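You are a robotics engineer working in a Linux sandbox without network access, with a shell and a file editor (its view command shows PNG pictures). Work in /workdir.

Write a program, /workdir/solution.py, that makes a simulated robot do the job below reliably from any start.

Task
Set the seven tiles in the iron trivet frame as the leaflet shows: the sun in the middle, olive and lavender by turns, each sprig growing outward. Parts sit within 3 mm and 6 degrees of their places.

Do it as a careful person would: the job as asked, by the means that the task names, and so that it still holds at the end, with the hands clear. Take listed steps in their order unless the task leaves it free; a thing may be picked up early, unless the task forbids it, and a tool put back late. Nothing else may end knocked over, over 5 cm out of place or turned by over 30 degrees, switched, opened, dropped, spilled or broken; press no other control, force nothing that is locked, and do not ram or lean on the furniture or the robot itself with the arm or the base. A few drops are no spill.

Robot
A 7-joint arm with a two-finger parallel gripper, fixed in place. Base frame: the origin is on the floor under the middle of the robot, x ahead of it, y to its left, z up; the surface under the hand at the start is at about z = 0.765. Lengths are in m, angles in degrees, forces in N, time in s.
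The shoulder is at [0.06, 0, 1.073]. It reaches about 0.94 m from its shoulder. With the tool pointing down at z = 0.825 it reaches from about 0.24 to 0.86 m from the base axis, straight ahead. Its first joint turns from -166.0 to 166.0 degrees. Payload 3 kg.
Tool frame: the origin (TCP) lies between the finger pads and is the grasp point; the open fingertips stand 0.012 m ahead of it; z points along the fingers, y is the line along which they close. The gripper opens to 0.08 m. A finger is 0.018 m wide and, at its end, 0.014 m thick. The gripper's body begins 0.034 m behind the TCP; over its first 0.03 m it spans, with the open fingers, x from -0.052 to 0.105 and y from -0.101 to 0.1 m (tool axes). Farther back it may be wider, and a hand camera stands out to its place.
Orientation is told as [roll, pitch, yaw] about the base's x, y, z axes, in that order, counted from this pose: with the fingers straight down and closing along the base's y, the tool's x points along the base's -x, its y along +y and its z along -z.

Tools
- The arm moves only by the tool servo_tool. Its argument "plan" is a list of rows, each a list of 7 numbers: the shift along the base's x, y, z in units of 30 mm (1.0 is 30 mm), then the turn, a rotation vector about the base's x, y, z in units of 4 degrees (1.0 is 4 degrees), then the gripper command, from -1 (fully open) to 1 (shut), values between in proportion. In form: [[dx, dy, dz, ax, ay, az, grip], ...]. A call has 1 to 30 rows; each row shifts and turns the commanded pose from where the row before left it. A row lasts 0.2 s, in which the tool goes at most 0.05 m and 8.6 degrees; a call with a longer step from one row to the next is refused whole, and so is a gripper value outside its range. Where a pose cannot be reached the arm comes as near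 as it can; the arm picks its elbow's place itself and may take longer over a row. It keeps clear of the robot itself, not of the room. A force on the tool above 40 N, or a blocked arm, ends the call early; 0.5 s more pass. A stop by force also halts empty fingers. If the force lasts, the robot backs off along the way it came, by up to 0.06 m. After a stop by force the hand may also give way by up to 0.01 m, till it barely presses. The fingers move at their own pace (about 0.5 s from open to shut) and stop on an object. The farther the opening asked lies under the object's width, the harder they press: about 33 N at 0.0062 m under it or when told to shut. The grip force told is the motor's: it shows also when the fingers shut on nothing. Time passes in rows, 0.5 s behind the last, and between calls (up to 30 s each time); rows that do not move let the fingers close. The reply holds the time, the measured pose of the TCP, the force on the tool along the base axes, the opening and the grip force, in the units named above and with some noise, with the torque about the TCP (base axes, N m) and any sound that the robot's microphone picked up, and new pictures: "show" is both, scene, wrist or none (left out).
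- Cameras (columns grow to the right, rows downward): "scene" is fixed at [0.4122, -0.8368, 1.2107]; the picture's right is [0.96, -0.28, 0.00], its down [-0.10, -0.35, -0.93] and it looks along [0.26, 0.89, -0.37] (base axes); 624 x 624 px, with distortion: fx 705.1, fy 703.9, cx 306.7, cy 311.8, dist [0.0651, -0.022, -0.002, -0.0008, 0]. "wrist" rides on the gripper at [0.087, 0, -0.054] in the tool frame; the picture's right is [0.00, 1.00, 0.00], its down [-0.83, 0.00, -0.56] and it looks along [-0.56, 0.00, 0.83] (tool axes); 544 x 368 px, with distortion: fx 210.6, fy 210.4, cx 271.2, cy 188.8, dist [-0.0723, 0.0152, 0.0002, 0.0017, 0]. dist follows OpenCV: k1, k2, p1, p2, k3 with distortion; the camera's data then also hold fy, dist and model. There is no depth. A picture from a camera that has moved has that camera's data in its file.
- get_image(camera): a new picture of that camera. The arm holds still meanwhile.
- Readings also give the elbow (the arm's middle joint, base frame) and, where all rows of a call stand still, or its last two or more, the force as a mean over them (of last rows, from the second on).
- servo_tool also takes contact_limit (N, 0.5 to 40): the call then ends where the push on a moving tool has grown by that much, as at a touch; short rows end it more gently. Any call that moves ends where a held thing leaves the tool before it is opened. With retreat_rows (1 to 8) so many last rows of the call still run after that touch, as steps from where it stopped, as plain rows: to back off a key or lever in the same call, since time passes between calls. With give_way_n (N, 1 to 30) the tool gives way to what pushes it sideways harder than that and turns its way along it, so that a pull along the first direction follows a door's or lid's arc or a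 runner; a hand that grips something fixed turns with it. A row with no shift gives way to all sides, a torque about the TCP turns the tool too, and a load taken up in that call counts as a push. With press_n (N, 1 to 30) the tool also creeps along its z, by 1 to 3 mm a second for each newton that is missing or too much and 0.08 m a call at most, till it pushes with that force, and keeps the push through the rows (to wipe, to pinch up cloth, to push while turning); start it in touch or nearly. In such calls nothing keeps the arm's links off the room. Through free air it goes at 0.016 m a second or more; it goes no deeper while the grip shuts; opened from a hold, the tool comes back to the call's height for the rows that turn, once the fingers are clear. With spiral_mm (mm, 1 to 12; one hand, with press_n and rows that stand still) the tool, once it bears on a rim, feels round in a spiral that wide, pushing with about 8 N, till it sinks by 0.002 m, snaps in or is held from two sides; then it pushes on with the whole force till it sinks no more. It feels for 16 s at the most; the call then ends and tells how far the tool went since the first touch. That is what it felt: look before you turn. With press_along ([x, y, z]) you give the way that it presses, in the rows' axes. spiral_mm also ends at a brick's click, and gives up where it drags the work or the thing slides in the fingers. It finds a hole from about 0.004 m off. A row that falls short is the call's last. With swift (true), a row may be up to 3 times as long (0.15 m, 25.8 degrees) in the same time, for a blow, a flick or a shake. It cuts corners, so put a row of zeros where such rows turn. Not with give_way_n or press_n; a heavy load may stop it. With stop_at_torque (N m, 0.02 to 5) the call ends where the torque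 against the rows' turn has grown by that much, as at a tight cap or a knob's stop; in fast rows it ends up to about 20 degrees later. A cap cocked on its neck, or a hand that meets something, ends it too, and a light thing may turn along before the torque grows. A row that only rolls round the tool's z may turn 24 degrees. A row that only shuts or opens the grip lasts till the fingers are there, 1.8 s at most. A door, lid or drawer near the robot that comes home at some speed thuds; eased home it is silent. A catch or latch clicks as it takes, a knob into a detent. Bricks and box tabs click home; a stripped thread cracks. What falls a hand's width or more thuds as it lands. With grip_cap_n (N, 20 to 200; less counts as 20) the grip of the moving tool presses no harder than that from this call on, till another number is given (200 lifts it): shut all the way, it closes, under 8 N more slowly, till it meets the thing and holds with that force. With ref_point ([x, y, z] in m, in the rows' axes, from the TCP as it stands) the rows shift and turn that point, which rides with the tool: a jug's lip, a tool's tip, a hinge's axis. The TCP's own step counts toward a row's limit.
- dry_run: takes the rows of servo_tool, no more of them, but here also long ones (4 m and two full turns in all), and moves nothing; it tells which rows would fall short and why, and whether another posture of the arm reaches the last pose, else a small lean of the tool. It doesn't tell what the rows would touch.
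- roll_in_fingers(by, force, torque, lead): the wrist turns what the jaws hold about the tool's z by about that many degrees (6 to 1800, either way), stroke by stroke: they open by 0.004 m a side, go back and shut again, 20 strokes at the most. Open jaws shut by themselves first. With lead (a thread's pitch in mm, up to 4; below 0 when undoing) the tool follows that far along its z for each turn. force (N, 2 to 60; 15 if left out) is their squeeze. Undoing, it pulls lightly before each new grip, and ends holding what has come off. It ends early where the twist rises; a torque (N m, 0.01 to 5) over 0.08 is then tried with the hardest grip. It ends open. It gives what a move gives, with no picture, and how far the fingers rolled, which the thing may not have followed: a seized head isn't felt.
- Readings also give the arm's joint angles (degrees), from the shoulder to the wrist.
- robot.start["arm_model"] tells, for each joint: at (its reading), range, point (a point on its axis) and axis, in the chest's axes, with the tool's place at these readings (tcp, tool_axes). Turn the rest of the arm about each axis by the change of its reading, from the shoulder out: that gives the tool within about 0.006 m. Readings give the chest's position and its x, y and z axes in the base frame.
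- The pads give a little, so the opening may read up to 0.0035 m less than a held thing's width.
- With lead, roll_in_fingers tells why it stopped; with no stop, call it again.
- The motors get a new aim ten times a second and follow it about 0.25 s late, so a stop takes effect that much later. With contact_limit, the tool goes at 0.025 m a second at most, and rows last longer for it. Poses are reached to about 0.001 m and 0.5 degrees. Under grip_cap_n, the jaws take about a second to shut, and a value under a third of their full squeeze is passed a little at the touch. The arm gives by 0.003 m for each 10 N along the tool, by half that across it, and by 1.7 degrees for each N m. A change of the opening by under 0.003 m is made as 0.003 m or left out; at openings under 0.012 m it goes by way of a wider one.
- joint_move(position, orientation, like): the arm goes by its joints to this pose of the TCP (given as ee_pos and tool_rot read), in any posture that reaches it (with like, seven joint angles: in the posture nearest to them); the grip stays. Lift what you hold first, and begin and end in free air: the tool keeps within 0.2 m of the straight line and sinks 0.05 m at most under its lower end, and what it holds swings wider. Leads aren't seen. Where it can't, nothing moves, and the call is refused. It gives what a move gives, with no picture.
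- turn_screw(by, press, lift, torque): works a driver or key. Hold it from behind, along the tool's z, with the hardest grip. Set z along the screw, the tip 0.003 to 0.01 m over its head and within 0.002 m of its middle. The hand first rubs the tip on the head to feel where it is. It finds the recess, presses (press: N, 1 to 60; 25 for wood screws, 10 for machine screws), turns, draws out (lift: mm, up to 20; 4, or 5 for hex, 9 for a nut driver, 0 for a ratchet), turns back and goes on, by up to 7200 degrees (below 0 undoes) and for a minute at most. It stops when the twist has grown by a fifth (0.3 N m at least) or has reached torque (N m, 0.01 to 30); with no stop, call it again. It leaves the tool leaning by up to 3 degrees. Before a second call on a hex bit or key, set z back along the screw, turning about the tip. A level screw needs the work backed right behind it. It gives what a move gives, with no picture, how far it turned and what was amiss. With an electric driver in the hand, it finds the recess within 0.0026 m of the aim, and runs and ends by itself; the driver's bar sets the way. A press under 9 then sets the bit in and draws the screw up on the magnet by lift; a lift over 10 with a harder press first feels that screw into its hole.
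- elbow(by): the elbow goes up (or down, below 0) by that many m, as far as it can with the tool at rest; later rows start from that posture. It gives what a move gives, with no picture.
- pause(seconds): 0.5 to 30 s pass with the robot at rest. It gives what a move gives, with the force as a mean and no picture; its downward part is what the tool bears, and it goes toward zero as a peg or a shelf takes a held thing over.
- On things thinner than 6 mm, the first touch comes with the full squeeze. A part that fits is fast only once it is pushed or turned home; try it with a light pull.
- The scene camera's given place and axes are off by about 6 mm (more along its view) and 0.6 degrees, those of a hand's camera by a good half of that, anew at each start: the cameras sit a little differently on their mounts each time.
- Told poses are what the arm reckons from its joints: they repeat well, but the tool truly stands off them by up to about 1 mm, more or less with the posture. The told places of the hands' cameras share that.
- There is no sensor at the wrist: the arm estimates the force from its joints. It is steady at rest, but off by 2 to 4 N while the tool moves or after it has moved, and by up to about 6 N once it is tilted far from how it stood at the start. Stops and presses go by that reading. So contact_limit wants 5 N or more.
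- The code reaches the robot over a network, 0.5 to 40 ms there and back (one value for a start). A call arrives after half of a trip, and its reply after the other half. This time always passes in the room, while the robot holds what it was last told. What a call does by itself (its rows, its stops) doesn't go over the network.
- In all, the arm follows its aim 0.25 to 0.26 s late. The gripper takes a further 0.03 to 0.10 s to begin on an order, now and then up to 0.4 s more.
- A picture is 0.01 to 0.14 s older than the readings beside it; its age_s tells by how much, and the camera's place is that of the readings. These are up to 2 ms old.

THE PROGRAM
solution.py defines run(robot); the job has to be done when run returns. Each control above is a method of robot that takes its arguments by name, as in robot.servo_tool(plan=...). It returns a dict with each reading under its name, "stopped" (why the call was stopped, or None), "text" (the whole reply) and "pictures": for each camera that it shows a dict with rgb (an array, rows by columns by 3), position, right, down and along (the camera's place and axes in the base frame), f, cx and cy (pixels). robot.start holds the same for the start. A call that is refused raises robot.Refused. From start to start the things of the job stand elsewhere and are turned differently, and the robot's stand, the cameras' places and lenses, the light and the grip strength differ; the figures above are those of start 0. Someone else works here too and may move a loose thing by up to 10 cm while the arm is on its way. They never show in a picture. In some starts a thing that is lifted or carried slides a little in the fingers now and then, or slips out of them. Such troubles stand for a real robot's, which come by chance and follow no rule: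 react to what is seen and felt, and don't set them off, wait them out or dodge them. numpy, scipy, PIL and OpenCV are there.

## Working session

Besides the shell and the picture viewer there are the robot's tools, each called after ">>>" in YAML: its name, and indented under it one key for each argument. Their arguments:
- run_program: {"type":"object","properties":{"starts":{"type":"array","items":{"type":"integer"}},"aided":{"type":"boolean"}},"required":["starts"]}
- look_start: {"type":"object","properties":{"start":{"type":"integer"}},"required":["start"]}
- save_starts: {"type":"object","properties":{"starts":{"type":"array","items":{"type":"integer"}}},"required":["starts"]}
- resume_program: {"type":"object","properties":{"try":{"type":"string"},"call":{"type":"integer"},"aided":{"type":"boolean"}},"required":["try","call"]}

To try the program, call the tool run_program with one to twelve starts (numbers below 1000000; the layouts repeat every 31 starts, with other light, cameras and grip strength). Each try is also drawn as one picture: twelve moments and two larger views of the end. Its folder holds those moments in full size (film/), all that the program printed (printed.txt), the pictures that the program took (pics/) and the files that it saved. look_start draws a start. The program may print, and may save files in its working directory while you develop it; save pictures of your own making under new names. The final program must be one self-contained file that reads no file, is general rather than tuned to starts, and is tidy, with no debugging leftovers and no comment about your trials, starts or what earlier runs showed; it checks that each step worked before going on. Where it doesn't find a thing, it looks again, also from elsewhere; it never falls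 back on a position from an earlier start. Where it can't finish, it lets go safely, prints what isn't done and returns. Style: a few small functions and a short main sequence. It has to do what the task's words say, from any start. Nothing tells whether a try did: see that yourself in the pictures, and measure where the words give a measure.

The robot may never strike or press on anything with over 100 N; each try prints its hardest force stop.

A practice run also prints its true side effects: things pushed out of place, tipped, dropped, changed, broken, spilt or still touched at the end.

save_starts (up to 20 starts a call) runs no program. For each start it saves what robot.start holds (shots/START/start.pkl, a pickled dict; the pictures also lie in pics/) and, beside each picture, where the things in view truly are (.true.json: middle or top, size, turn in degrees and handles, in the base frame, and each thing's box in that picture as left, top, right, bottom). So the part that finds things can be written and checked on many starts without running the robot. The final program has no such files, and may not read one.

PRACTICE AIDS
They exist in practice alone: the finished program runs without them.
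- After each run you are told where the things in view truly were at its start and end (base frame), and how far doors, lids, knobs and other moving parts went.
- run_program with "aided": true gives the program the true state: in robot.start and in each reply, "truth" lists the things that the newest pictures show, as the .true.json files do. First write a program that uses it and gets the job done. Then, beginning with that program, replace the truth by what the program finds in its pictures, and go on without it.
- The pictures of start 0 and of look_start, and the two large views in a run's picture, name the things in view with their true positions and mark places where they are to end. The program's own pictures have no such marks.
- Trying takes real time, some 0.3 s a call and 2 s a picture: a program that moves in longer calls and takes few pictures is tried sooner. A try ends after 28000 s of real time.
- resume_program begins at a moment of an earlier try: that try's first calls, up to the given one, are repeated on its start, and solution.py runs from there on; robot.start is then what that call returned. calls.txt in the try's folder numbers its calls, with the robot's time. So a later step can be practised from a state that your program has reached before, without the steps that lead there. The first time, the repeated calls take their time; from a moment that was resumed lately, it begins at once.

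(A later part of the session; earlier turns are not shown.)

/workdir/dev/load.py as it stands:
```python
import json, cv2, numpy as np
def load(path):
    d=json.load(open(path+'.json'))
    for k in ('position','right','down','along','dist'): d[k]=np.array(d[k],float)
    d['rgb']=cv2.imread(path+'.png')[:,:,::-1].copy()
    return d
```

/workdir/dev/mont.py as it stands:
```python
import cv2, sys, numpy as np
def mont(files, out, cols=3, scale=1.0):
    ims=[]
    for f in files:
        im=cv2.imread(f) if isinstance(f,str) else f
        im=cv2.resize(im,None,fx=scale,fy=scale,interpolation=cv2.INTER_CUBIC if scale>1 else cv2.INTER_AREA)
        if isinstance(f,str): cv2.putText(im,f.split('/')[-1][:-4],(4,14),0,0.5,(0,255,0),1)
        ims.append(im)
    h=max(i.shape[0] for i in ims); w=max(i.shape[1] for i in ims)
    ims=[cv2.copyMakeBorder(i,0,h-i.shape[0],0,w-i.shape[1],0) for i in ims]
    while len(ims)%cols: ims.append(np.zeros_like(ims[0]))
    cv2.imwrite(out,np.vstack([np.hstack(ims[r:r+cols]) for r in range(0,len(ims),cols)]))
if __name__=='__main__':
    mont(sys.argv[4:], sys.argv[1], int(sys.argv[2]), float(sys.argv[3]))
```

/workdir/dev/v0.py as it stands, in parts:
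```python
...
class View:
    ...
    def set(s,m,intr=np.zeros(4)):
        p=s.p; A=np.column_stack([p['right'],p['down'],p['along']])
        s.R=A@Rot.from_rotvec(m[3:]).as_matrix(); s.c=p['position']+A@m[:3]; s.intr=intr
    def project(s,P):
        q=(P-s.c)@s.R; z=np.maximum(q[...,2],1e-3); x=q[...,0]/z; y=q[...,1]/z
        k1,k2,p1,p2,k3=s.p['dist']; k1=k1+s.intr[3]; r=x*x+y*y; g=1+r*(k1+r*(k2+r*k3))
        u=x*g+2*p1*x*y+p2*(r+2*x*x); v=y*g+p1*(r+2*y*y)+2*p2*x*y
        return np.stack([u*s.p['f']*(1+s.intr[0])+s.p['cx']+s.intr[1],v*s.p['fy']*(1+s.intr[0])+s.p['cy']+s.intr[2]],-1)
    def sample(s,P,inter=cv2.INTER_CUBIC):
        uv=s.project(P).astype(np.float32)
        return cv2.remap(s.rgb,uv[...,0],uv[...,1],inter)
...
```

>>> run_program:
  starts: [0,23,16]
  aided: true

```text
start 0: the program ran to its end; ended at 70 s after 37 calls; force stops 0; side effects: none; picture: runs/005_start0/film.png
truly, at the start (base frame, m): iron trivet frame middle [0.62, -0.042, 0.773], turned -91.0 degrees; sun tile middle [0.636, -0.21, 0.781], turned -81.0 degrees; olive tile middle [0.583, 0.135, 0.781], turned -41.0 degrees; lavender tile middle [0.564, -0.262, 0.781], turned -161.0 degrees; olive tile middle [0.704, -0.268, 0.781], turned 24.0 degrees; lavender tile middle [0.673, 0.171, 0.781], turned 35.0 degrees; olive tile middle [0.776, -0.216, 0.781], turned -66.0 degrees; lavender tile middle [0.767, 0.151, 0.781], turned 18.0 degrees
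truly, at the end (base frame, m): iron trivet frame middle [0.62, -0.042, 0.773], turned -91.0 degrees; sun tile middle [0.636, -0.21, 0.781], turned -81.0 degrees; olive tile middle [0.583, 0.135, 0.781], turned -41.0 degrees; lavender tile middle [0.564, -0.262, 0.781], turned -161.0 degrees; olive tile middle [0.704, -0.268, 0.781], turned 24.0 degrees; lavender tile middle [0.673, 0.171, 0.781], turned 35.0 degrees; olive tile middle [0.776, -0.216, 0.781], turned -66.0 degrees; lavender tile middle [0.767, 0.151, 0.781], turned 18.0 degrees; painted tile tray middle [0.678, 0.153, 0.771], turned -91.0 degrees; flower jug middle [0.751, 0.496, 0.866], turned 130.0 degrees; trivet leaflet middle [0.98, -0.066, 0.898], turned -94.0 degrees; flower bunch middle [0.769, 0.476, 1.019], turned 180.0 degrees; painted tile tray middle [0.67, -0.239, 0.771], turned -91.0 degrees
w': -94.0, 'tilt': 0, 'foot_top_z': [0.765, 1.03]}], 'pictures': {}}
go sun tile [ 0.686  -0.2109  0.85  ] err mm [-1.5 -0.  -0.4] deg [-0.  -0.1  0.2] None [-2.3, 2.6, 1.0] 0.0801 [3.9, 43.3, -26.5, 91.7, 17.5, 59.2, -27.3] 42.6
go sun tile [ 0.706  -0.2112  0.812 ] err mm [-1.7 -0.2 -0.9] deg [-0.1 -0.2  0.2] None [-1.0, 0.8, 3.4] 0.0801 [3.3, 47.8, -25.3, 90.8, 22.3, 51.3, -29.4] 43.9
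go sun tile [ 0.636 -0.21   0.84 ] err mm [-1.6 -0.5 -0.9] deg [-0.2 -0.2  0.2] None [-1.3, 2.0, 0.6] 0.0801 [5.8, 33.3, -26.6, 113.0, 23.0, 38.7, -34.3] 45.4
go olive tile [0.633  0.1341 0.85  ] err mm [-2.4 -0.5 -0.9] deg [ 0.1 -0.  -0.1] None [-0.6, 2.7, 1.0] 0.0801 [32.7, 30.9, -21.3, 110.8, 17.1, 51.3, 2.3] 48.8
go olive tile [0.653  0.1338 0.812 ] err mm [-1.4  0.2 -1.1] deg [-0.2  0.1 -0.1] None [-1.3, 1.1, 1.1] 0.0801 [32.9, 36.5, -21.2, 109.5, 20.3, 42.8, 0.4] 50.1
go olive tile [0.583 0.135 0.84 ] err mm [-1.7  0.1 -1. ] deg [-0.  -0.1  0.3] None [-1.5, 0.5, 0.1] 0.0801 [39.2, 22.7, -23.5, 129.3, 17.4, 30.7, 3.1] 51.6
go lavender tile [ 0.614  -0.2629  0.85  ] err mm [-2.1 -0.4 -1.2] deg [-0.2 -0.3  0.1] None [-1.1, 0.6, 0.5] 0.0801 [4.1, 36.9, -31.5, 105.4, 18.2, 52.7, -35.1] 55.4
go lavender tile [ 0.634  -0.2632  0.812 ] err mm [-2.1  0.1 -1.4] deg [-0.1  0.   0.1] None [-2.1, 0.8, 2.1] 0.0801 [1.3, 41.3, -27.6, 104.0, 22.9, 45.3, -37.2] 56.7
go lavender tile [ 0.564 -0.262  0.84 ] err mm [-1.8  0.2 -1.1] deg [-0.2 -0.1  0.2] None [-1.9, 1.8, 0.1] 0.0801 [2.4, 27.8, -29.1, 123.1, 23.4, 34.3, -42.7] 58.2
go olive tile [ 0.754  -0.2689  0.85  ] err mm [-2.3  0.1 -1.7] deg [-0.3  0.   0.1] None [-1.5, -0.3, 0.6] 0.0801 [-5.6, 60.5, -25.8, 60.0, 19.5, 73.0, -27.3] 60.5
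go olive tile [ 0.774  -0.2692  0.812 ] err mm [-2.3 -0.3 -1.2] deg [-0.3  0.2  0. ] None [-0.9, 3.1, 1.3] 0.0801 [-6.9, 64.8, -23.8, 57.8, 21.5, 66.2, -27.5] 61.9
go olive tile [ 0.704 -0.268  0.84 ] err mm [-2.5 -0.1 -1.5] deg [-0.1 -0.3 -0. ] None [-0.4, 0.6, 1.2] 0.0801 [-0.6, 45.8, -26.4, 91.2, 25.1, 48.7, -35.9] 63.4
go lavender tile [0.723  0.1701 0.85  ] err mm [-1.7 -0.  -1.1] deg [-0.2 -0.3  0.1] None [-2.0, 0.1, 1.2] 0.0801 [29.6, 46.1, -20.3, 84.3, 19.0, 62.6, 4.5] 67.3
go lavender tile [0.743  0.1698 0.812 ] err mm [-1.8 -0.3 -1. ] deg [-0.1 -0.1  0.2] None [-1.2, 3.1, 2.4] 0.0801 [30.3, 51.0, -21.2, 83.0, 21.7, 54.9, 3.0] 68.7
go lavender tile [0.673 0.171 0.84 ] err mm [-1.4 -0.3 -1.9] deg [-0.2 -0.3  0.1] None [-1.8, 2.4, -0.3] 0.0801 [37.6, 35.8, -23.2, 107.6, 20.4, 40.5, 3.6] 70.2

start 23: the program ran to its end; ended at 50 s after 28 calls; force stops 0; side effects: none; picture: runs/005_start23/film.png
truly, at the start (base frame, m): iron trivet frame middle [0.433, 0.515, 0.773], turned -46.0 degrees; sun tile middle [0.563, 0.407, 0.781], turned -36.0 degrees; olive tile middle [0.236, 0.682, 0.781], turned -54.0 degrees; lavender tile middle [0.549, 0.32, 0.781], turned -116.0 degrees; olive tile middle [0.652, 0.415, 0.781], turned 69.0 degrees; lavender tile middle [0.318, 0.757, 0.781], turned -97.0 degrees; olive tile middle [0.689, 0.488, 0.781], turned 127.0 degrees; lavender tile middle [0.412, 0.79, 0.781], turned 87.0 degrees; painted tile tray middle [0.607, 0.411, 0.771], turned -46.0 degrees; painted tile tray middle [0.332, 0.736, 0.771], turned -57.0 degrees
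truly, at the end (base frame, m): iron trivet frame middle [0.455, 0.568, 0.773], turned -42.0 degrees; sun tile middle [0.563, 0.407, 0.781], turned -36.0 degrees; olive tile middle [0.236, 0.682, 0.781], turned -54.0 degrees; lavender tile middle [0.549, 0.32, 0.781], turned -116.0 degrees; olive tile middle [0.652, 0.415, 0.781], turned 69.0 degrees; olive tile middle [0.689, 0.488, 0.781], turned 127.0 degrees; painted tile tray middle [0.607, 0.411, 0.771], turned -46.0 degrees
568, 0.773], 'size': [0.192, 0.192, 0.017], 'yaw': -42.0, 'tilt': 0, 'foot_top_z': [0.765, 0.782]}, {'name': 'sun tile', 'centre': [0.563, 0.407, 0.781], 'size': [0.058, 0.05, 0.016], 'yaw': -36.0, 'tilt': 0, 'foot_top_z': [0.773, 0.789]}, {'name': 'olive tile', 'centre': [0.236, 0.682, 0.781], 'size': [0.058, 0.05, 0.016], 'yaw': -54.0, 'tilt': 0, 'foot_top_z': [0.773, 0.789]}, {'name': 'lavender tile', 'centre': [0.549, 0.32, 0.781], 'size': [0.058, 0.05, 0.016], 'yaw': -116.0, 'tilt': 0, 'foot_top_z': [0.773, 0.789]}, {'name': 'olive tile', 'centre': [0.652, 0.415, 0.781], 'size': [0.058, 0.05, 0.016], 'yaw': 69.0, 'tilt': 0, 'foot_top_z': [0.773, 0.789]}, {'name': 'lavender tile', 'centre': [0.318, 0.757, 0.781], 'size': [0.058, 0.05, 0.016], 'yaw': -97.0, 'tilt': 0, 'foot_top_z': [0.773, 0.789]}, {'name': 'olive tile', 'centre': [0.689, 0.488, 0.781], 'size': [0.058, 0.05, 0.016], 'yaw': 127.0, 'tilt': 0, 'foot_top_z': [0.773, 0.789]}, {'name': 'lavender tile', 'centre': [0.412, 0.79, 0.781], 'size': [0.058, 0.05, 0.016], 'yaw': 87.0, 'tilt': 0, 'foot_top_z': [0.773, 0.789]}, {'name': 'painted tile tray', 'centre': [0.607, 0.411, 0.771], 'size': [0.15, 0.3, 0.013], 'yaw': -46.0, 'tilt': 0, 'foot_top_z': [0.765, 0.778]}, {'name': 'painted tile tray', 'centre': [0.332, 0.736, 0.771], 'size':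 [0.15, 0.3, 0.013], 'yaw': -57.0, 'tilt': 0, 'foot_top_z': [0.765, 0.778]}, {'name': 'trivet leaflet', 'centre': [0.737, 0.792, 0.898], 'size': [0.42, 0.193, 0.265], 'yaw': -46.0, 'tilt': 0, 'foot_top_z': [0.765, 1.03]}], 'pictures': {}}
go sun tile [0.599  0.4417 0.85  ] err mm [ 0.1 -0.7  0.5] deg [0.  0.1 0.2] None [1.0, 0.3, 0.5] 0.0801 [40.8, 46.8, -1.8, 79.3, 0.7, 64.0, -5.1] 42.4
go sun tile [0.6134 0.4556 0.812 ] err mm [ 0.3 -0.6  0.9] deg [-0.  -0.   0.2] None [1.6, 0.0, 0.4] 0.0801 [41.9, 51.2, -3.2, 78.2, 2.6, 55.6, -6.0] 43.8
go sun tile [0.563 0.407 0.84 ] err mm [ 0.1 -0.6  0.7] deg [-0.2 -0.2  0.2] None [2.0, -0.2, 0.2] 0.0801 [42.0, 34.6, -3.3, 105.0, 2.4, 40.5, -6.7] 45.3
go lavender tile [0.585  0.3547 0.85  ] err mm [-0.3 -1.   0.5] deg [ 0.1  0.1 -0.1] None [-0.2, 0.3, -0.9] 0.0801 [38.4, 35.7, -4.5, 99.2, 1.4, 55.0, -10.3] 46.7
go lavender tile [0.5994 0.3686 0.812 ] err mm [ 0.1 -0.9  0.4] deg [ 0.2 -0.1 -0. ] None [1.3, -0.8, 0.7] 0.0801 [37.6, 40.4, -3.6, 98.5, 2.3, 46.0, -10.8] 48.0
go lavender tile [0.549 0.32  0.84 ] err mm [-0.1 -1.1  0.6] deg [ 0.2 -0.1  0. ] None [0.5, -0.9, 1.8] 0.0801 [36.5, 26.1, -3.3, 120.1, 2.9, 33.7, -12.9] 49.5

start 16: the program ran to its end; ended at 70 s after 37 calls; force stops 0; side effects: none; picture: runs/005_start16/film.png
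truly, at the start (base frame, m): iron trivet frame middle [0.479, -0.397, 0.773], turned -136.0 degrees; sun tile middle [0.371, -0.527, 0.781], turned -126.0 degrees; olive tile middle [0.612, -0.248, 0.781], turned 47.0 degrees; lavender tile middle [0.285, -0.514, 0.781], turned 154.0 degrees; olive tile middle [0.379, -0.617, 0.781], turned -21.0 degrees; lavender tile middle [0.7, -0.269, 0.781], turned -174.0 degrees; olive tile middle [0.466, -0.631, 0.781], turned -111.0 degrees; lavender tile middle [0.77, -0.357, 0.781], turned -34.0 degrees
truly, at the end (base frame, m): iron trivet frame middle [0.479, -0.397, 0.773], turned -136.0 degrees; sun tile middle [0.371, -0.527, 0.781], turned -126.0 degrees; olive tile middle [0.612, -0.248, 0.781], turned 47.0 degrees; lavender tile middle [0.285, -0.514, 0.781], turned 154.0 degrees; olive tile middle [0.379, -0.617, 0.781], turned -21.0 degrees; lavender tile middle [0.7, -0.269, 0.781], turned -174.0 degrees; olive tile middle [0.466, -0.631, 0.781], turned -111.0 degrees; lavender tile middle [0.77, -0.357, 0.781], turned -34.0 degrees; painted tile tray middle [0.682, -0.287, 0.771], turned -134.0 degrees; flower jug middle [0.953, -0.109, 0.866], turned 85.0 degrees; flower bunch middle [0.951, -0.137, 1.019], turned 135.0 degrees; trivet leaflet middle [0.7, -0.668, 0.898], turned -133.0 degrees; wire napkin holder middle [0.972, 0.081, 0.811], turned 121.0 degrees; painted tile tray middle [0.375, -0.572, 0.771], turned -136.0 degrees
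t_top_z': [0.765, 1.03]}], 'pictures': {}}
go sun tile [ 0.4057 -0.563   0.85  ] err mm [-0.4 -0.2 -0.5] deg [0.  0.  0.2] None [-1.1, 1.4, 0.6] 0.0801 [-43.9, 41.6, -17.0, 91.1, 10.7, 59.0, -18.3] 41.6
go sun tile [ 0.4196 -0.5774  0.812 ] err mm [-0.5 -0.6  0.1] deg [0.1 0.3 0.1] None [-0.2, 0.6, -0.2] 0.0801 [-45.0, 46.1, -15.5, 89.9, 13.0, 51.1, -19.2] 43.0
go sun tile [ 0.371 -0.527  0.84 ] err mm [-0.4 -0.1 -0.3] deg [0.1 0.1 0.1] None [-0.2, -0.2, -1.0] 0.0801 [-43.4, 31.1, -16.4, 113.2, 13.8, 37.7, -22.6] 44.5
go olive tile [ 0.6467 -0.284   0.85  ] err mm [-1.1  0.5  0. ] deg [-0.2  0.2  0.2] None [0.4, -0.7, 0.0] 0.0801 [-18.2, 38.9, -9.8, 94.3, 10.9, 57.3, 12.8] 48.0
go olive tile [ 0.6606 -0.2984  0.812 ] err mm [-0.9 -0.   0.3] deg [-0.1 -0.1  0.2] None [-0.1, 1.6, 0.3] 0.0801 [-18.3, 43.4, -9.8, 93.6, 11.2, 48.6, 12.3] 49.3
go olive tile [ 0.612 -0.248  0.84 ] err mm [-0.6 -0.5  0.1] deg [0.  0.  0.1] None [0.0, 0.5, 0.1] 0.0801 [-12.9, 29.4, -11.4, 115.2, 9.5, 36.2, 15.3] 50.9
go lavender tile [ 0.3197 -0.55    0.85  ] err mm [-0.5 -0.   0.8] deg [-0.3 -0.3  0.2] None [0.6, 0.2, 0.3] 0.0801 [-45.3, 33.4, -20.4, 106.4, 10.5, 51.7, -24.8] 54.8
go lavender tile [ 0.3336 -0.5644  0.812 ] err mm [-1.1  0.1  0.7] deg [-0.  -0.1  0.2] None [0.8, 0.5, 0.7] 0.0801 [-47.1, 38.2, -17.9, 105.1, 14.2, 43.8, -26.8] 56.1
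go lavender tile [ 0.285 -0.514  0.84 ] err mm [-0.7  0.6  0.1] deg [-0.1 -0.2  0.3] None [0.6, 0.4, 0.1] 0.0801 [-46.7, 24.6, -19.0, 124.9, 15.0, 32.4, -31.1] 57.6
go olive tile [ 0.4137 -0.653   0.85  ] err mm [-0.8  0.6 -0.1] deg [-0.1  0.1  0.1] None [-1.0, 0.0, 0.1] 0.0801 [-51.1, 58.8, -17.0, 59.9, 12.3, 72.7, -20.1] 59.9
go olive tile [ 0.4276 -0.6674  0.812 ] err mm [-0.5  0.6  0.4] deg [-0.1  0.1  0.1] None [-0.3, 0.3, -0.2] 0.0801 [-51.9, 63.1, -15.6, 58.1, 13.9, 65.2, -20.3] 61.2
go olive tile [ 0.379 -0.617  0.84 ] err mm [-0.4  0.7  0.4] deg [-0.1 -0.1  0. ] None [-1.1, 0.4, 0.2] 0.0801 [-48.7, 43.1, -16.5, 91.9, 15.4, 47.2, -25.5] 62.8
go lavender tile [ 0.7347 -0.305   0.85  ] err mm [-1.2  0.4  0. ] deg [-0.1 -0.3 -0. ] None [-0.2, 0.1, -0.8] 0.0801 [-19.3, 56.5, -9.6, 62.6, 12.2, 70.8, 15.7] 66.9
go lavender tile [ 0.7486 -0.3194  0.812 ] err mm [-1.5 -0.2  0.2] deg [-0.1 -0.2 -0. ] None [-0.1, 0.3, -0.3] 0.0801 [-19.3, 61.1, -10.0, 60.8, 11.9, 63.5, 15.7] 68.2
go lavender tile [ 0.7   -0.269  0.84 ] err mm [-1.5 -0.5 -0.1] deg [-0.1 -0.1  0. ] None [0.3, -1.2, 0.9] 0.0801 [-12.9, 42.3, -11.8, 92.4, 10.9, 46.3, 16.9] 69.7
```

```bash
cd /workdir; ls . dev runs; for s in 0 23; do grep -v '^go .* tile' runs/005_start$s/printed.txt | sed "s/'truth'.*//" | cut -c1-620; echo; done
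```

```text
.:
dev
pics
runs
shots
solution.py
start0

dev:
cal0.py
load.py
mont.py
motion.py
v0.py
x0.npy

runs:
002_start1
004_start0
005_start0
005_start16
005_start23
go survey [ 0.59   -0.0415  1.05  ] err mm [-0.6  0.2 -0.4] deg [ 0.   0.  -0.1] None [-0.7, 1.9, 0.6] 0.0801 [21.0, 4.4, -25.8, 115.0, 1.3, 71.0, -4.4] 3.5
go frame [ 0.68  -0.043  0.86 ] err mm [-0.8  0.2 -0.6] deg [-0.  -0.1  0.1] None [-1.3, 1.5, 0.4] 0.0801 [12.3, 48.4, -21.9, 78.3, 13.1, 86.4, -10.5] 6.1
go frame [ 0.63   -0.0422  0.9   ] err mm [-1.   0.3 -0.6] deg [-0.2  0.1  0. ] None [-1.3, 1.1, 1.3] 0.0801 [20.9, 19.5, -25.4, 122.5, 12.4, 40.6, -11.7] 8.0
go frame [ 0.66   -0.0427  0.83  ] err mm [-1.   0.2 -0.4] deg [-0.2  0.1  0. ] None [-1.7, 1.9, -0.5] 0.0801 [18.0, 32.0, -22.1, 115.4, 19.3, 36.2, -15.8] 9.6
go frame [ 0.6389 -0.0653  0.86  ] err mm [-0.8  0.1 -0.3] deg [-0.4 -0.2  0.1] None [-0.7, 1.3, 0.8] 0.0801 [26.7, 28.1, -33.2, 119.8, 24.0, 38.4, 28.5] 12.1
go frame [ 0.6143 -0.0714  0.86  ] err mm [-0.9  0.3  0.2] deg [-0.1 -0.2  0.1] None [-0.5, 1.0, 0.3] 0.0801 [36.9, 28.4, -43.7, 124.3, 31.6, 38.5, 72.1] 14.6
go frame [ 0.65   -0.0425  0.86  ] err mm [-0.5 -0.9 -0.1] deg [-0.2  0.1 -0.1] None [-1.0, 0.4, 1.4] 0.0801 [19.6, 27.2, -24.1, 117.9, 17.2, 38.3, -14.5] 18.5
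go frame [ 0.6355 -0.0163  0.86  ] err mm [-0.8 -0.4  0. ] deg [-0.2 -0.2 -0.2] None [-0.8, 2.6, 0.9] 0.0801 [10.8, 23.2, -12.3, 122.1, 7.9, 35.3, -65.8] 21.3
go frame [ 0.6055 -0.0158  0.86  ] err mm [-0.4 -0.4  0. ] deg [ 0.1 -0.2  0. ] None [0.2, 1.7, 1.1] 0.0801 [1.9, 18.9, -3.5, 128.5, 2.2, 32.5, -122.2] 24.0
go frame [ 0.5906 -0.0363  0.86  ] err mm [-0.3  0.2  0.7] deg [-0.1  0.   0.1] None [-0.8, 2.7, 0.9] 0.0801 [-8.8, 17.1, 4.8, 131.2, -2.9, 31.7, -170.9] 26.5
go frame [ 0.6207 -0.002   0.83  ] err mm [-0.7  0.4 -0.5] deg [0.  0.1 0.1] None [-1.5, 1.1, 1.3] 0.0801 [9.0, 24.9, -8.8, 124.8, 7.2, 30.8, -94.2] 29.9
go fine [ 0.62  -0.042  0.86 ] err mm [-1.3 -0.5  0.2] deg [ 0.1 -0.   0.1] None [-0.5, 0.9, -0.2] 0.0801 [23.4, 23.4, -27.3, 124.7, 18.4, 35.6, -16.1] 33.4
go fine [ 0.6213 -0.0415  0.8598] err mm [-1.3 -0.1  0.3] deg [ 0.1 -0.   0.1] None [-1.1, 1.6, 0.5] 0.0801 [23.4, 23.6, -27.2, 124.5, 18.5, 35.7, -16.1] 34.5
go fine [ 0.6213 -0.0419  0.8597] err mm [-1.3  0.3  0.5] deg [ 0.1 -0.   0.1] None [-1.0, 1.6, 0.5] 0.0801 [23.4, 23.6, -27.2, 124.5, 18.5, 35.7, -16.1] 35.7
go fine [ 0.6213 -0.0423  0.8595] err mm [-1.7 -0.5 -0.3] deg [ 0.1 -0.   0.1] None [-2.3, 1.4, 3.0] 0.0801 [23.3, 23.7, -27.2, 124.5, 18.6, 35.6, -16.3] 36.8
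go fine+ [ 0.6216 -0.0423  0.8595] err mm [-1.2 -0.6 -0.2] deg [ 0.1 -0.   0.1] None [-1.9, -1.0, 1.6] 0.0801 [23.2, 23.8, -27.1, 124.3, 18.6, 35.7, -16.3] 37.9
go fine+ [ 0.6219 -0.0423  0.8595] err mm [-1.5 -0.6 -0.1] deg [ 0.1 -0.   0.1] None [-2.0, -1.1, 1.7] 0.0801 [23.2, 23.8, -27.1, 124.3, 18.6, 35.7, -16.3] 39.0
go fine+ [ 0.6222 -0.0423  0.8595] err mm [-1.8 -0.6 -0.1] deg [ 0.1 -0.   0.1] None [-1.8, -1.0, 1.6] 0.0801 [23.2, 23.8, -27.1, 124.3, 18.6, 35.7, -16.3] 40.1
DRY 0 {'stopped': None, 'text': 'every row is in reach', 'every row is in reach': '', 
DRY 10 {'stopped': None, 'text': 'every row is in reach', 'every row is in reach': '', 
DRY 25 {'stopped': None, 'text': 'every row is in reach', 'every row is in reach': '', 
DRY {'stopped': None, 'text': 'every row is in reach', 'every row is in reach': '', 

go survey [0.4114 0.4942 1.05  ] err mm [ 0.1 -1.   0.5] deg [ 0.1 -0.1  0.1] None [1.8, -0.7, 0.0] 0.0801 [55.6, 16.8, -1.7, 97.5, 2.2, 75.6, 9.0] 2.3
go frame [0.4762 0.5567 0.86  ] err mm [-0.4 -1.2 -0.4] deg [ 0.  -0.1  0. ] None [0.7, -0.2, -0.2] 0.0801 [51.7, 75.8, 0.7, 24.5, 3.4, 109.2, 8.3] 5.3
go frame [0.4402 0.5219 0.9   ] err mm [-0.2 -0.3  0. ] deg [ 0.1  0.1 -0.1] None [1.2, -0.8, 0.5] 0.0801 [53.4, 28.3, 0.6, 105.3, -0.3, 46.5, 10.2] 7.6
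go frame [0.4618 0.5428 0.83  ] err mm [ 0.3 -0.3  0.1] deg [ 0.   0.1 -0.1] None [1.1, -0.2, -0.4] 0.0801 [52.8, 39.9, 0.8, 97.3, -0.6, 42.9, 9.9] 9.1
go frame [0.4628 0.5119 0.86  ] err mm [-0.1 -0.6  0.7] deg [ 0.1 -0.1  0. ] None [1.5, -1.1, -0.4] 0.0801 [59.7, 33.3, -8.6, 104.2, 6.9, 42.9, 53.5] 11.7
go frame [0.4498 0.4901 0.86  ] err mm [ 0.2 -0.8  0.6] deg [0.2 0.3 0. ] None [1.9, 0.8, -0.5] 0.0801 [67.8, 30.7, -17.2, 110.1, 13.8, 41.1, 98.4] 14.2
go frame [0.4546 0.5358 0.86  ] err mm [-0.3 -0.9  0.6] deg [0.  0.1 0.1] None [1.4, -0.2, 0.2] 0.0801 [52.5, 35.1, 1.2, 100.5, -0.9, 44.5, 10.0] 18.2
go frame [0.4257 0.5441 0.86  ] err mm [-0.5 -1.4  0.8] deg [-0.  -0.3  0. ] None [1.7, -0.3, 0.1] 0.0801 [45.5, 34.1, 11.6, 103.3, -9.7, 43.5, -41.8] 20.9
go frame [0.4042 0.5233 0.86  ] err mm [ 0.  -0.7  1. ] deg [-0.1 -0.2  0.3] None [0.7, -0.6, 0.3] 0.0801 [34.1, 31.9, 23.8, 109.9, -18.9, 41.9, -95.3] 23.7
go frame [0.4081 0.4982 0.86  ] err mm [ 0.2 -1.3  0.6] deg [ 0.  -0.2 -0. ] None [1.0, 0.0, -0.3] 0.0801 [23.8, 31.5, 32.3, 114.0, -25.3, 41.4, -142.4] 26.2
go frame [0.4052 0.5438 0.83  ] err mm [ 0.5 -0.8  0.4] deg [-0.1  0.   0.1] None [1.4, -0.8, 0.1] 0.0801 [41.8, 36.7, 16.7, 105.3, -15.6, 40.4, -66.6] 29.6
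go fine [0.433 0.515 0.86 ] err mm [-0.4 -0.7  0.6] deg [-0.2  0.1  0.2] None [-0.5, -1.6, -0.2] 0.0801 [54.2, 30.8, -0.1, 107.9, -0.1, 41.5, 9.9] 33.1
go fine [0.4334 0.5157 0.8594] err mm [ 0.2 -0.3  0.1] deg [-0.2  0.1  0.3] None [0.1, -1.2, 0.2] 0.0801 [54.2, 31.1, -0.1, 107.6, -0.1, 41.5, 9.9] 34.2
go fine [0.4328 0.5153 0.8599] err mm [-0.1 -0.9  0.6] deg [-0.2  0.1  0.3] None [0.4, -1.1, -1.1] 0.0801 [54.2, 30.8, -0.1, 107.9, -0.1, 41.5, 9.9] 35.4
go fine [0.4331 0.5159 0.8594] err mm [ 0.4 -0.4  0. ] deg [-0.2  0.1  0.3] None [0.4, -0.3, -0.8] 0.0801 [54.2, 31.1, -0.1, 107.6, -0.1, 41.5, 9.9] 36.5
go fine+ [0.4334 0.5159 0.8594] err mm [ 0.1 -0.4  0. ] deg [-0.2  0.1  0.3] None [0.4, -0.2, -0.9] 0.0801 [54.2, 31.1, -0.1, 107.6, -0.1, 41.5, 9.9] 37.7
go fine+ [0.4337 0.5159 0.8594] err mm [-0.2 -0.4  0. ] deg [-0.2  0.1  0.3] None [0.5, -0.3, -0.9] 0.0801 [54.2, 31.1, -0.1, 107.6, -0.1, 41.5, 9.9] 38.8
go fine+ [0.434  0.5159 0.8594] err mm [-0.5 -0.4  0. ] deg [-0.2  0.1  0.3] None [0.5, -0.2, -0.9] 0.0801 [54.2, 31.1, -0.1, 107.6, -0.1, 41.5, 9.9] 39.9
DRY 0 {'stopped': None, 'text': 'would fall short: row 1 (row 1: the arm is stretched; short by 0.069 m and 0.0 degrees; no clear posture reaches the last pose from here)', 'would fall short': 'row 1 (row 1: the arm is stretched; short by 0.069 m and 0.0 degrees; no clear posture reaches the last pose from here)', 
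DRY 10 {'stopped': None, 'text': 'would fall short: row 1 (row 1: the arm is stretched; short by 0.037 m and 1.0 degrees; no clear posture reaches the last pose from here)', 'would fall short': 'row 1 (row 1: the arm is stretched; short by 0.037 m and 1.0 degrees; no clear posture reaches the last pose from here)', 
DRY 25 {'stopped': None, 'text': 'every row is in reach', 'every row is in reach': '', 
DRY {'stopped': None, 'text': 'would fall short: row 3 (row 3: joint 7 at its end (1 is at the shoulder); short by 0.0 m and 21.0 degrees; another posture of the arm reaches the last pose)', 'would fall short': 'row 3 (row 3: joint 7 at its end (1 is at the shoulder); short by 0.0 m and 21.0 degrees; another posture of the arm reaches the last pose)', 
```

```bash
cd /workdir; python3 -c "
import pickle
L=pickle.load(open('runs/005_start23/log.pkl','rb'))
for r in L[:12]:
    print(r['time'],r['tag'],[(t['centre'],t['yaw']) for t in r['truth'] if 'frame' in t['name']])
print([k for k in L[0]])
"; ls runs/005_start23/pics | grep png | tr '\n' ' '; python3 dev/mont.py pics/a.jpg 3 1 runs/005_start23/pics/00{1,2,5}_wrist.png runs/005_start16/pics/00{1,2,4,5}_wrist.png runs/005_start16/pics/01{0,1,2}_wrist.png runs/005_start0/pics/0{10,12}_wrist.png
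```

```text
2.3 survey [([0.433, 0.515, 0.773], -46.0)]
5.3 frame [([0.455, 0.568, 0.773], -42.0)]
7.6 frame [([0.455, 0.568, 0.773], -42.0)]
9.1 frame [([0.455, 0.568, 0.773], -42.0)]
11.7 frame [([0.455, 0.568, 0.773], -42.0)]
14.2 frame [([0.455, 0.568, 0.773], -42.0)]
18.2 frame [([0.455, 0.568, 0.773], -42.0)]
20.9 frame [([0.455, 0.568, 0.773], -42.0)]
23.7 frame [([0.455, 0.568, 0.773], -42.0)]
26.2 frame [([0.455, 0.568, 0.773], -42.0)]
29.6 frame [([0.455, 0.568, 0.773], -42.0)]
33.1 fine [([0.455, 0.568, 0.773], -42.0)]
['stopped', 'text', 'time', 'ee_pos', 'tool_rot', 'ft_force', 'mean force', 'moment', 'finger_gap', 'gripper_force', 'joint angles', 'elbow', "joints allow a turn about the tool's z of", 'chest position', 'chest axes', 'truth', 'pictures', 'tag']
000_scene.png 000_wrist.png 001_wrist.png 002_wrist.png 004_wrist.png 005_wrist.png 006_wrist.png 008_wrist.png 009_wrist.png 011_wrist.png 012_wrist.png 014_wrist.png 015_wrist.png 029_wrist.png 031_wrist.png 032_wrist.png 033_wrist.png 034_wrist.png 036_wrist.png [ WARN:0@0.108] global loadsave.cpp:275 findDecoder imread_('runs/005_start16/pics/010_wrist.png'): can't open/read file: check file path/integrity
Traceback (most recent call last):
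  File "/workdir/dev/mont.py", line 14, in <module>
    mont(sys.argv[4:], sys.argv[1], int(sys.argv[2]), float(sys.argv[3]))
    ~~~~^^^^^^^^^^^^^^^^^^^^^^^^^^^^^^^^^^^^^^^^^^^^^^^^^^^^^^^^^^^^^^^^^
  File "/workdir/dev/mont.py", line 6, in mont
    im=cv2.resize(im,None,fx=scale,fy=scale,interpolation=cv2.INTER_CUBIC if scale>1 else cv2.INTER_AREA)
cv2.error: OpenCV(4.12.0) /io/opencv/modules/imgproc/src/resize.cpp:4208: error: (-215:Assertion failed) !ssize.empty() in function 'resize'
```

View /workdir/pics/a.jpg

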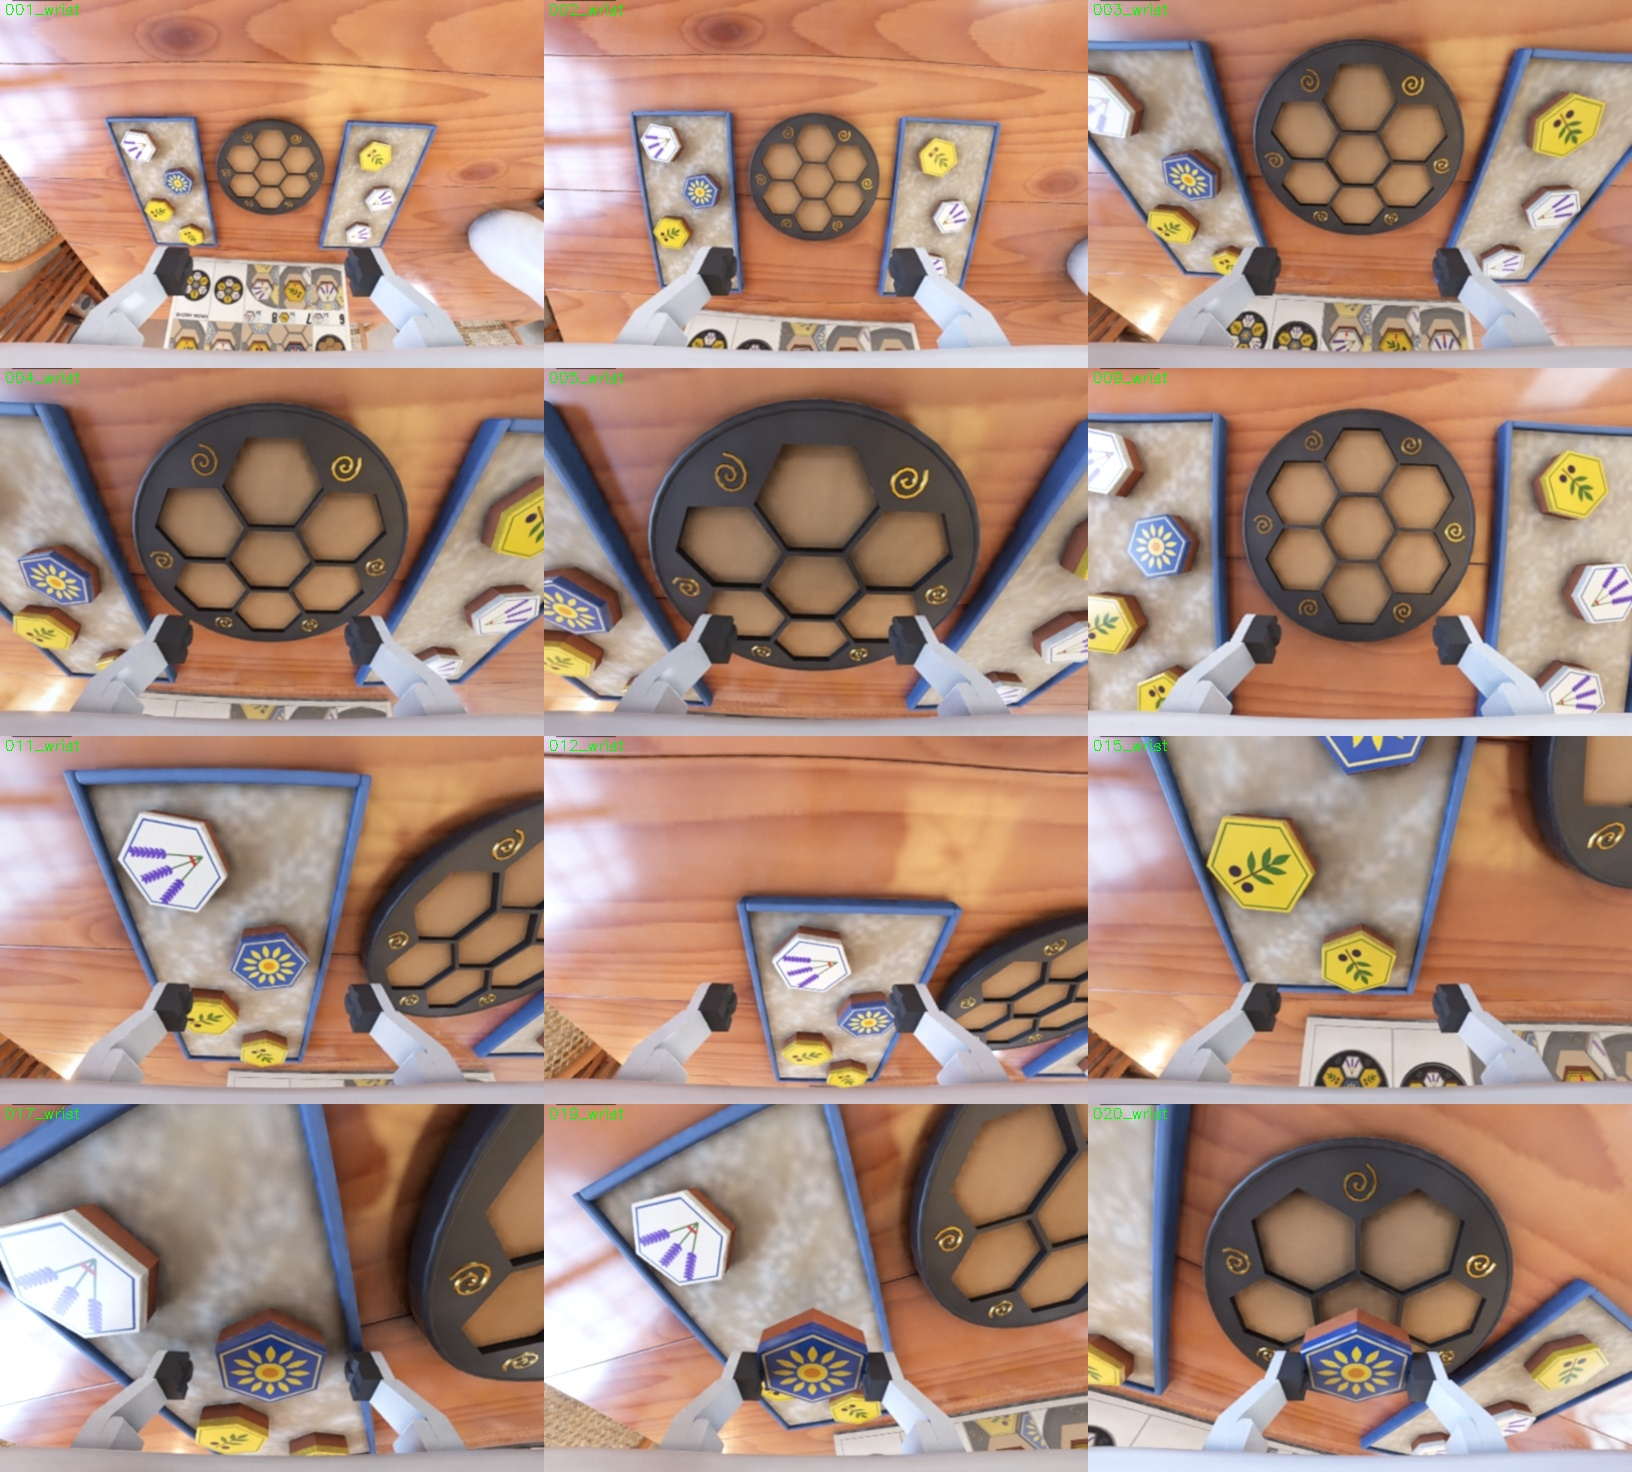

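```bash
cd /workdir/dev; cat > cal1.py <<'EOF'
from v0 import *
import sys,pickle
def unit(a): return np.stack([np.cos(a),np.sin(a),0*a],-1)
def edges(fr,geo,cam):
    pitch,ap,top,floor=geo
    a=fr[2]+np.radians(60)*np.arange(6)
    cells=np.vstack([[0,0,0],pitch*unit(a)])+[fr[0],fr[1],0]
    n=np.broadcast_to(unit(a)[None,:,None],(7,6,5,3)); t=np.broadcast_to(unit(a+np.pi/2)[None,:,None],(7,6,5,3))
    P=cells[:,None,None]+ap*n+t*np.linspace(-.009,.009,5)[:,None]
    P=P.reshape(-1,3).copy(); n=n.reshape(-1,3); t=t.reshape(-1,3)
    far=((P-cam)*n).sum(1)>0
    P[:,2]=np.where(far,floor,top)
    return P,n,t,far
def measure(v,P,n,t,rng):
    s=np.arange(-rng-.001,rng+.001,.0001)
    Q=P[:,None,None]+n[:,None,None]*s[None,:,None,None]+t[:,None,None]*np.linspace(-.002,.002,5)[None,None,:,None]
    im=v.sample(Q.reshape(len(P),-1,3)).reshape(len(P),len(s),5,3).mean(2)
    prof=im[...,0]
    g=-gaussian_filter1d(prof,3,axis=1,order=1,mode='nearest')[:,10:-10]
    k=g.argmax(1); ok=(k>0)&(k<g.shape[1]-1)&(g.max(1)>1)
    uv=v.project(P+n*s[10:-10][k][:,None])
    ok&=(uv[:,1]<245)&(uv[:,1]>3)&(uv[:,0]>3)&(uv[:,0]<540)
    return uv,ok
def run(views,f0,free,geo=(.0542,.0258,.7815,.777)):
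    x=np.array([*f0,0,0,0,0,0,0,*geo,0,0,0,0,0,0])
    for rng in (.008,.006,.004,.002,.0015,.0015):
        M=[]
        for v in views:
            v.set(x[3:9],x[13:17]); P,n,t,far=edges(x[:3],x[9:13],v.c); M.append(measure(v,P,n,t,rng))
        def res(y,split=False):
            z=x.copy(); z[free]=y; out=[]
            for v,(uv,ok) in zip(views,M):
                v.set(z[3:9],z[13:17]); P,n,t,far=edges(z[:3],z[9:13],v.c)
                a=v.project(P); d=v.project(P+t*.001)-a; d/=np.linalg.norm(d,axis=1)[:,None]
                e=uv-a; out.append((e[:,0]*d[:,1]-e[:,1]*d[:,0]+np.where(far,z[17],z[18]))[ok])
            return out if split else np.concatenate(out)
        r=least_squares(res,x[free],loss='cauchy',f_scale=.4,x_scale='jac'); x[free]=r.x
    print('frame',x[:2].round(4),np.degrees(x[2]).round(2),'mount',(x[3:6]*1e3).round(2),np.degrees(x[6:9]).round(2),'geo',(x[9:13]*1e3).round(2),'intr',x[13:17].round(4),'bias',x[17:].round(2))
    print('  med',np.array([np.median(abs(e)) for e in res(r.x,True)]).round(2))
    return x
if __name__=='__main__':
  base=list(range(9)); X={}
  for st in (0,23,16):
    L=[r for r in pickle.load(open(f'../runs/005_start{st}/log.pkl','rb')) if r['tag']=='frame']
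    views=[View(r['pictures']['wrist']) for r in L]
    t=[t for t in L[-1]['truth'] if 'frame' in t['name']][0]; print(st,t['centre'],t['yaw'])
    f0=(*t['centre'][:2],np.radians(t['yaw']+90))
    run(views,f0,base); X[st]=run(views,f0,base+[9,10,11,12]); run(views,f0,base+[9,10,11,12,17,18]); run(views,f0,base+[9,10,11,12,13,14,15,16,17,18])
  pickle.dump(X,open('X.pkl','wb'))
EOF
python3 cal1.py; python3 -c "
import pickle,mont
ims=[]
for st,ks in ((23,(0,1,4)),(16,(0,1,3,4,5,8,9)),(0,(5,9))):
    L=pickle.load(open(f'../runs/005_start{st}/log.pkl','rb'))
    ims+=[L[k]['pictures']['wrist']['rgb'][:,:,::-1] for k in ks]
mont.mont(ims,'../pics/b.jpg',3,1)
"
```

```text
0 [0.62, -0.042, 0.773] -91.0
frame [ 0.6217 -0.0418] -1.4 mount [ 0.99 -0.85 -1.69] [-0.21  0.18 -0.17] geo [ 54.2  25.8 781.5 777. ] intr [0. 0. 0. 0.] bias [0. 0.]
  med [0.71 0.2  0.41 0.23 0.37 0.42 0.27 0.2  0.29 0.16]
frame [ 0.6218 -0.0418] -1.6 mount [ 1.01  0.19 -3.54] [-0.21  0.12  0.03] geo [ 54.45  25.71 783.18 778.9 ] intr [0. 0. 0. 0.] bias [0. 0.]
  med [0.12 0.14 0.16 0.26 0.46 0.3  0.16 0.16 0.2  0.17]
frame [ 0.6218 -0.0418] -1.6 mount [ 1.03  0.22 -3.64] [-0.21  0.11  0.02] geo [ 54.47  25.59 783.56 779.06] intr [0. 0. 0. 0.] bias [0.1  0.36]
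  med [0.14 0.12 0.13 0.26 0.48 0.28 0.13 0.14 0.23 0.17]
frame [ 0.6218 -0.0419] -1.8 mount [ 1.01  0.13 -3.75] [-0.18 -0.14  0.2 ] geo [ 54.25  25.58 783.51 779.02] intr [ 0.0061 -0.8643 -0.0716 -0.0017] bias [-0.03  0.21]
  med [0.11 0.12 0.13 0.24 0.46 0.33 0.13 0.15 0.23 0.16]
23 [0.455, 0.568, 0.773] -42.0
frame [0.4544 0.5676] 47.88 mount [0.03 2.18 2.27] [ 0.03  0.17 -0.19] geo [ 54.2  25.8 781.5 777. ] intr [0. 0. 0. 0.] bias [0. 0.]
  med [0.25 0.17 0.23 0.21 0.19 0.19 0.16 0.24 0.29 0.32]
frame [0.4545 0.5678] 47.92 mount [-0.06  2.81  1.14] [ 0.04  0.21 -0.22] geo [ 54.51  25.77 782.49 777.86] intr [0. 0. 0. 0.] bias [0. 0.]
  med [0.12 0.1  0.17 0.18 0.12 0.12 0.1  0.14 0.17 0.11]
frame [0.4545 0.5678] 47.92 mount [-0.06  2.75  1.21] [ 0.03  0.21 -0.22] geo [ 54.51  25.65 782.59 777.76] intr [0. 0. 0. 0.] bias [0.16 0.27]
  med [0.13 0.07 0.14 0.17 0.11 0.1  0.1  0.12 0.14 0.1 ]
frame [0.4545 0.5675] 47.76 mount [-0.06  2.65  1.14] [-0.2   0.09 -0.07] geo [ 54.21  25.54 782.53 777.8 ] intr [ 0.0055 -0.332   0.8934 -0.0009] bias [0.11 0.19]
  med [0.11 0.1  0.11 0.19 0.1  0.1  0.1  0.11 0.14 0.08]
16 [0.479, -0.397, 0.773] -136.0
frame [ 0.4797 -0.3953] -46.47 mount [ 0.62 -1.99 -3.94] [-0.04  0.01  0.01] geo [ 54.2  25.8 781.5 777. ] intr [0. 0. 0. 0.] bias [0. 0.]
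  med [0.23 0.2  0.25 0.24 0.17 0.23 0.19 0.22 0.2  0.34]
frame [ 0.4797 -0.3954] -46.47 mount [ 0.6  -1.79 -4.53] [-0.02  0.02  0.  ] geo [ 54.55  25.77 781.71 777.07] intr [0. 0. 0. 0.] bias [0. 0.]
  med [0.13 0.12 0.15 0.18 0.12 0.17 0.13 0.14 0.13 0.18]
frame [ 0.4797 -0.3954] -46.48 mount [ 0.61 -1.77 -4.69] [-0.03  0.01  0.01] geo [ 54.61  25.77 781.88 777.16] intr [0. 0. 0. 0.] bias [-0.02  0.12]
  med [0.14 0.12 0.12 0.18 0.1  0.2  0.12 0.13 0.12 0.17]
frame [ 0.4797 -0.3954] -46.66 mount [ 0.56 -1.8  -4.68] [ 0.19 -0.21  0.17] geo [ 54.85  25.9  781.88 777.14] intr [-3.400e-03 -8.132e-01 -9.630e-01  4.000e-04] bias [-0.04  0.1 ]
  med [0.16 0.12 0.11 0.21 0.09 0.19 0.1  0.11 0.1  0.16]
```

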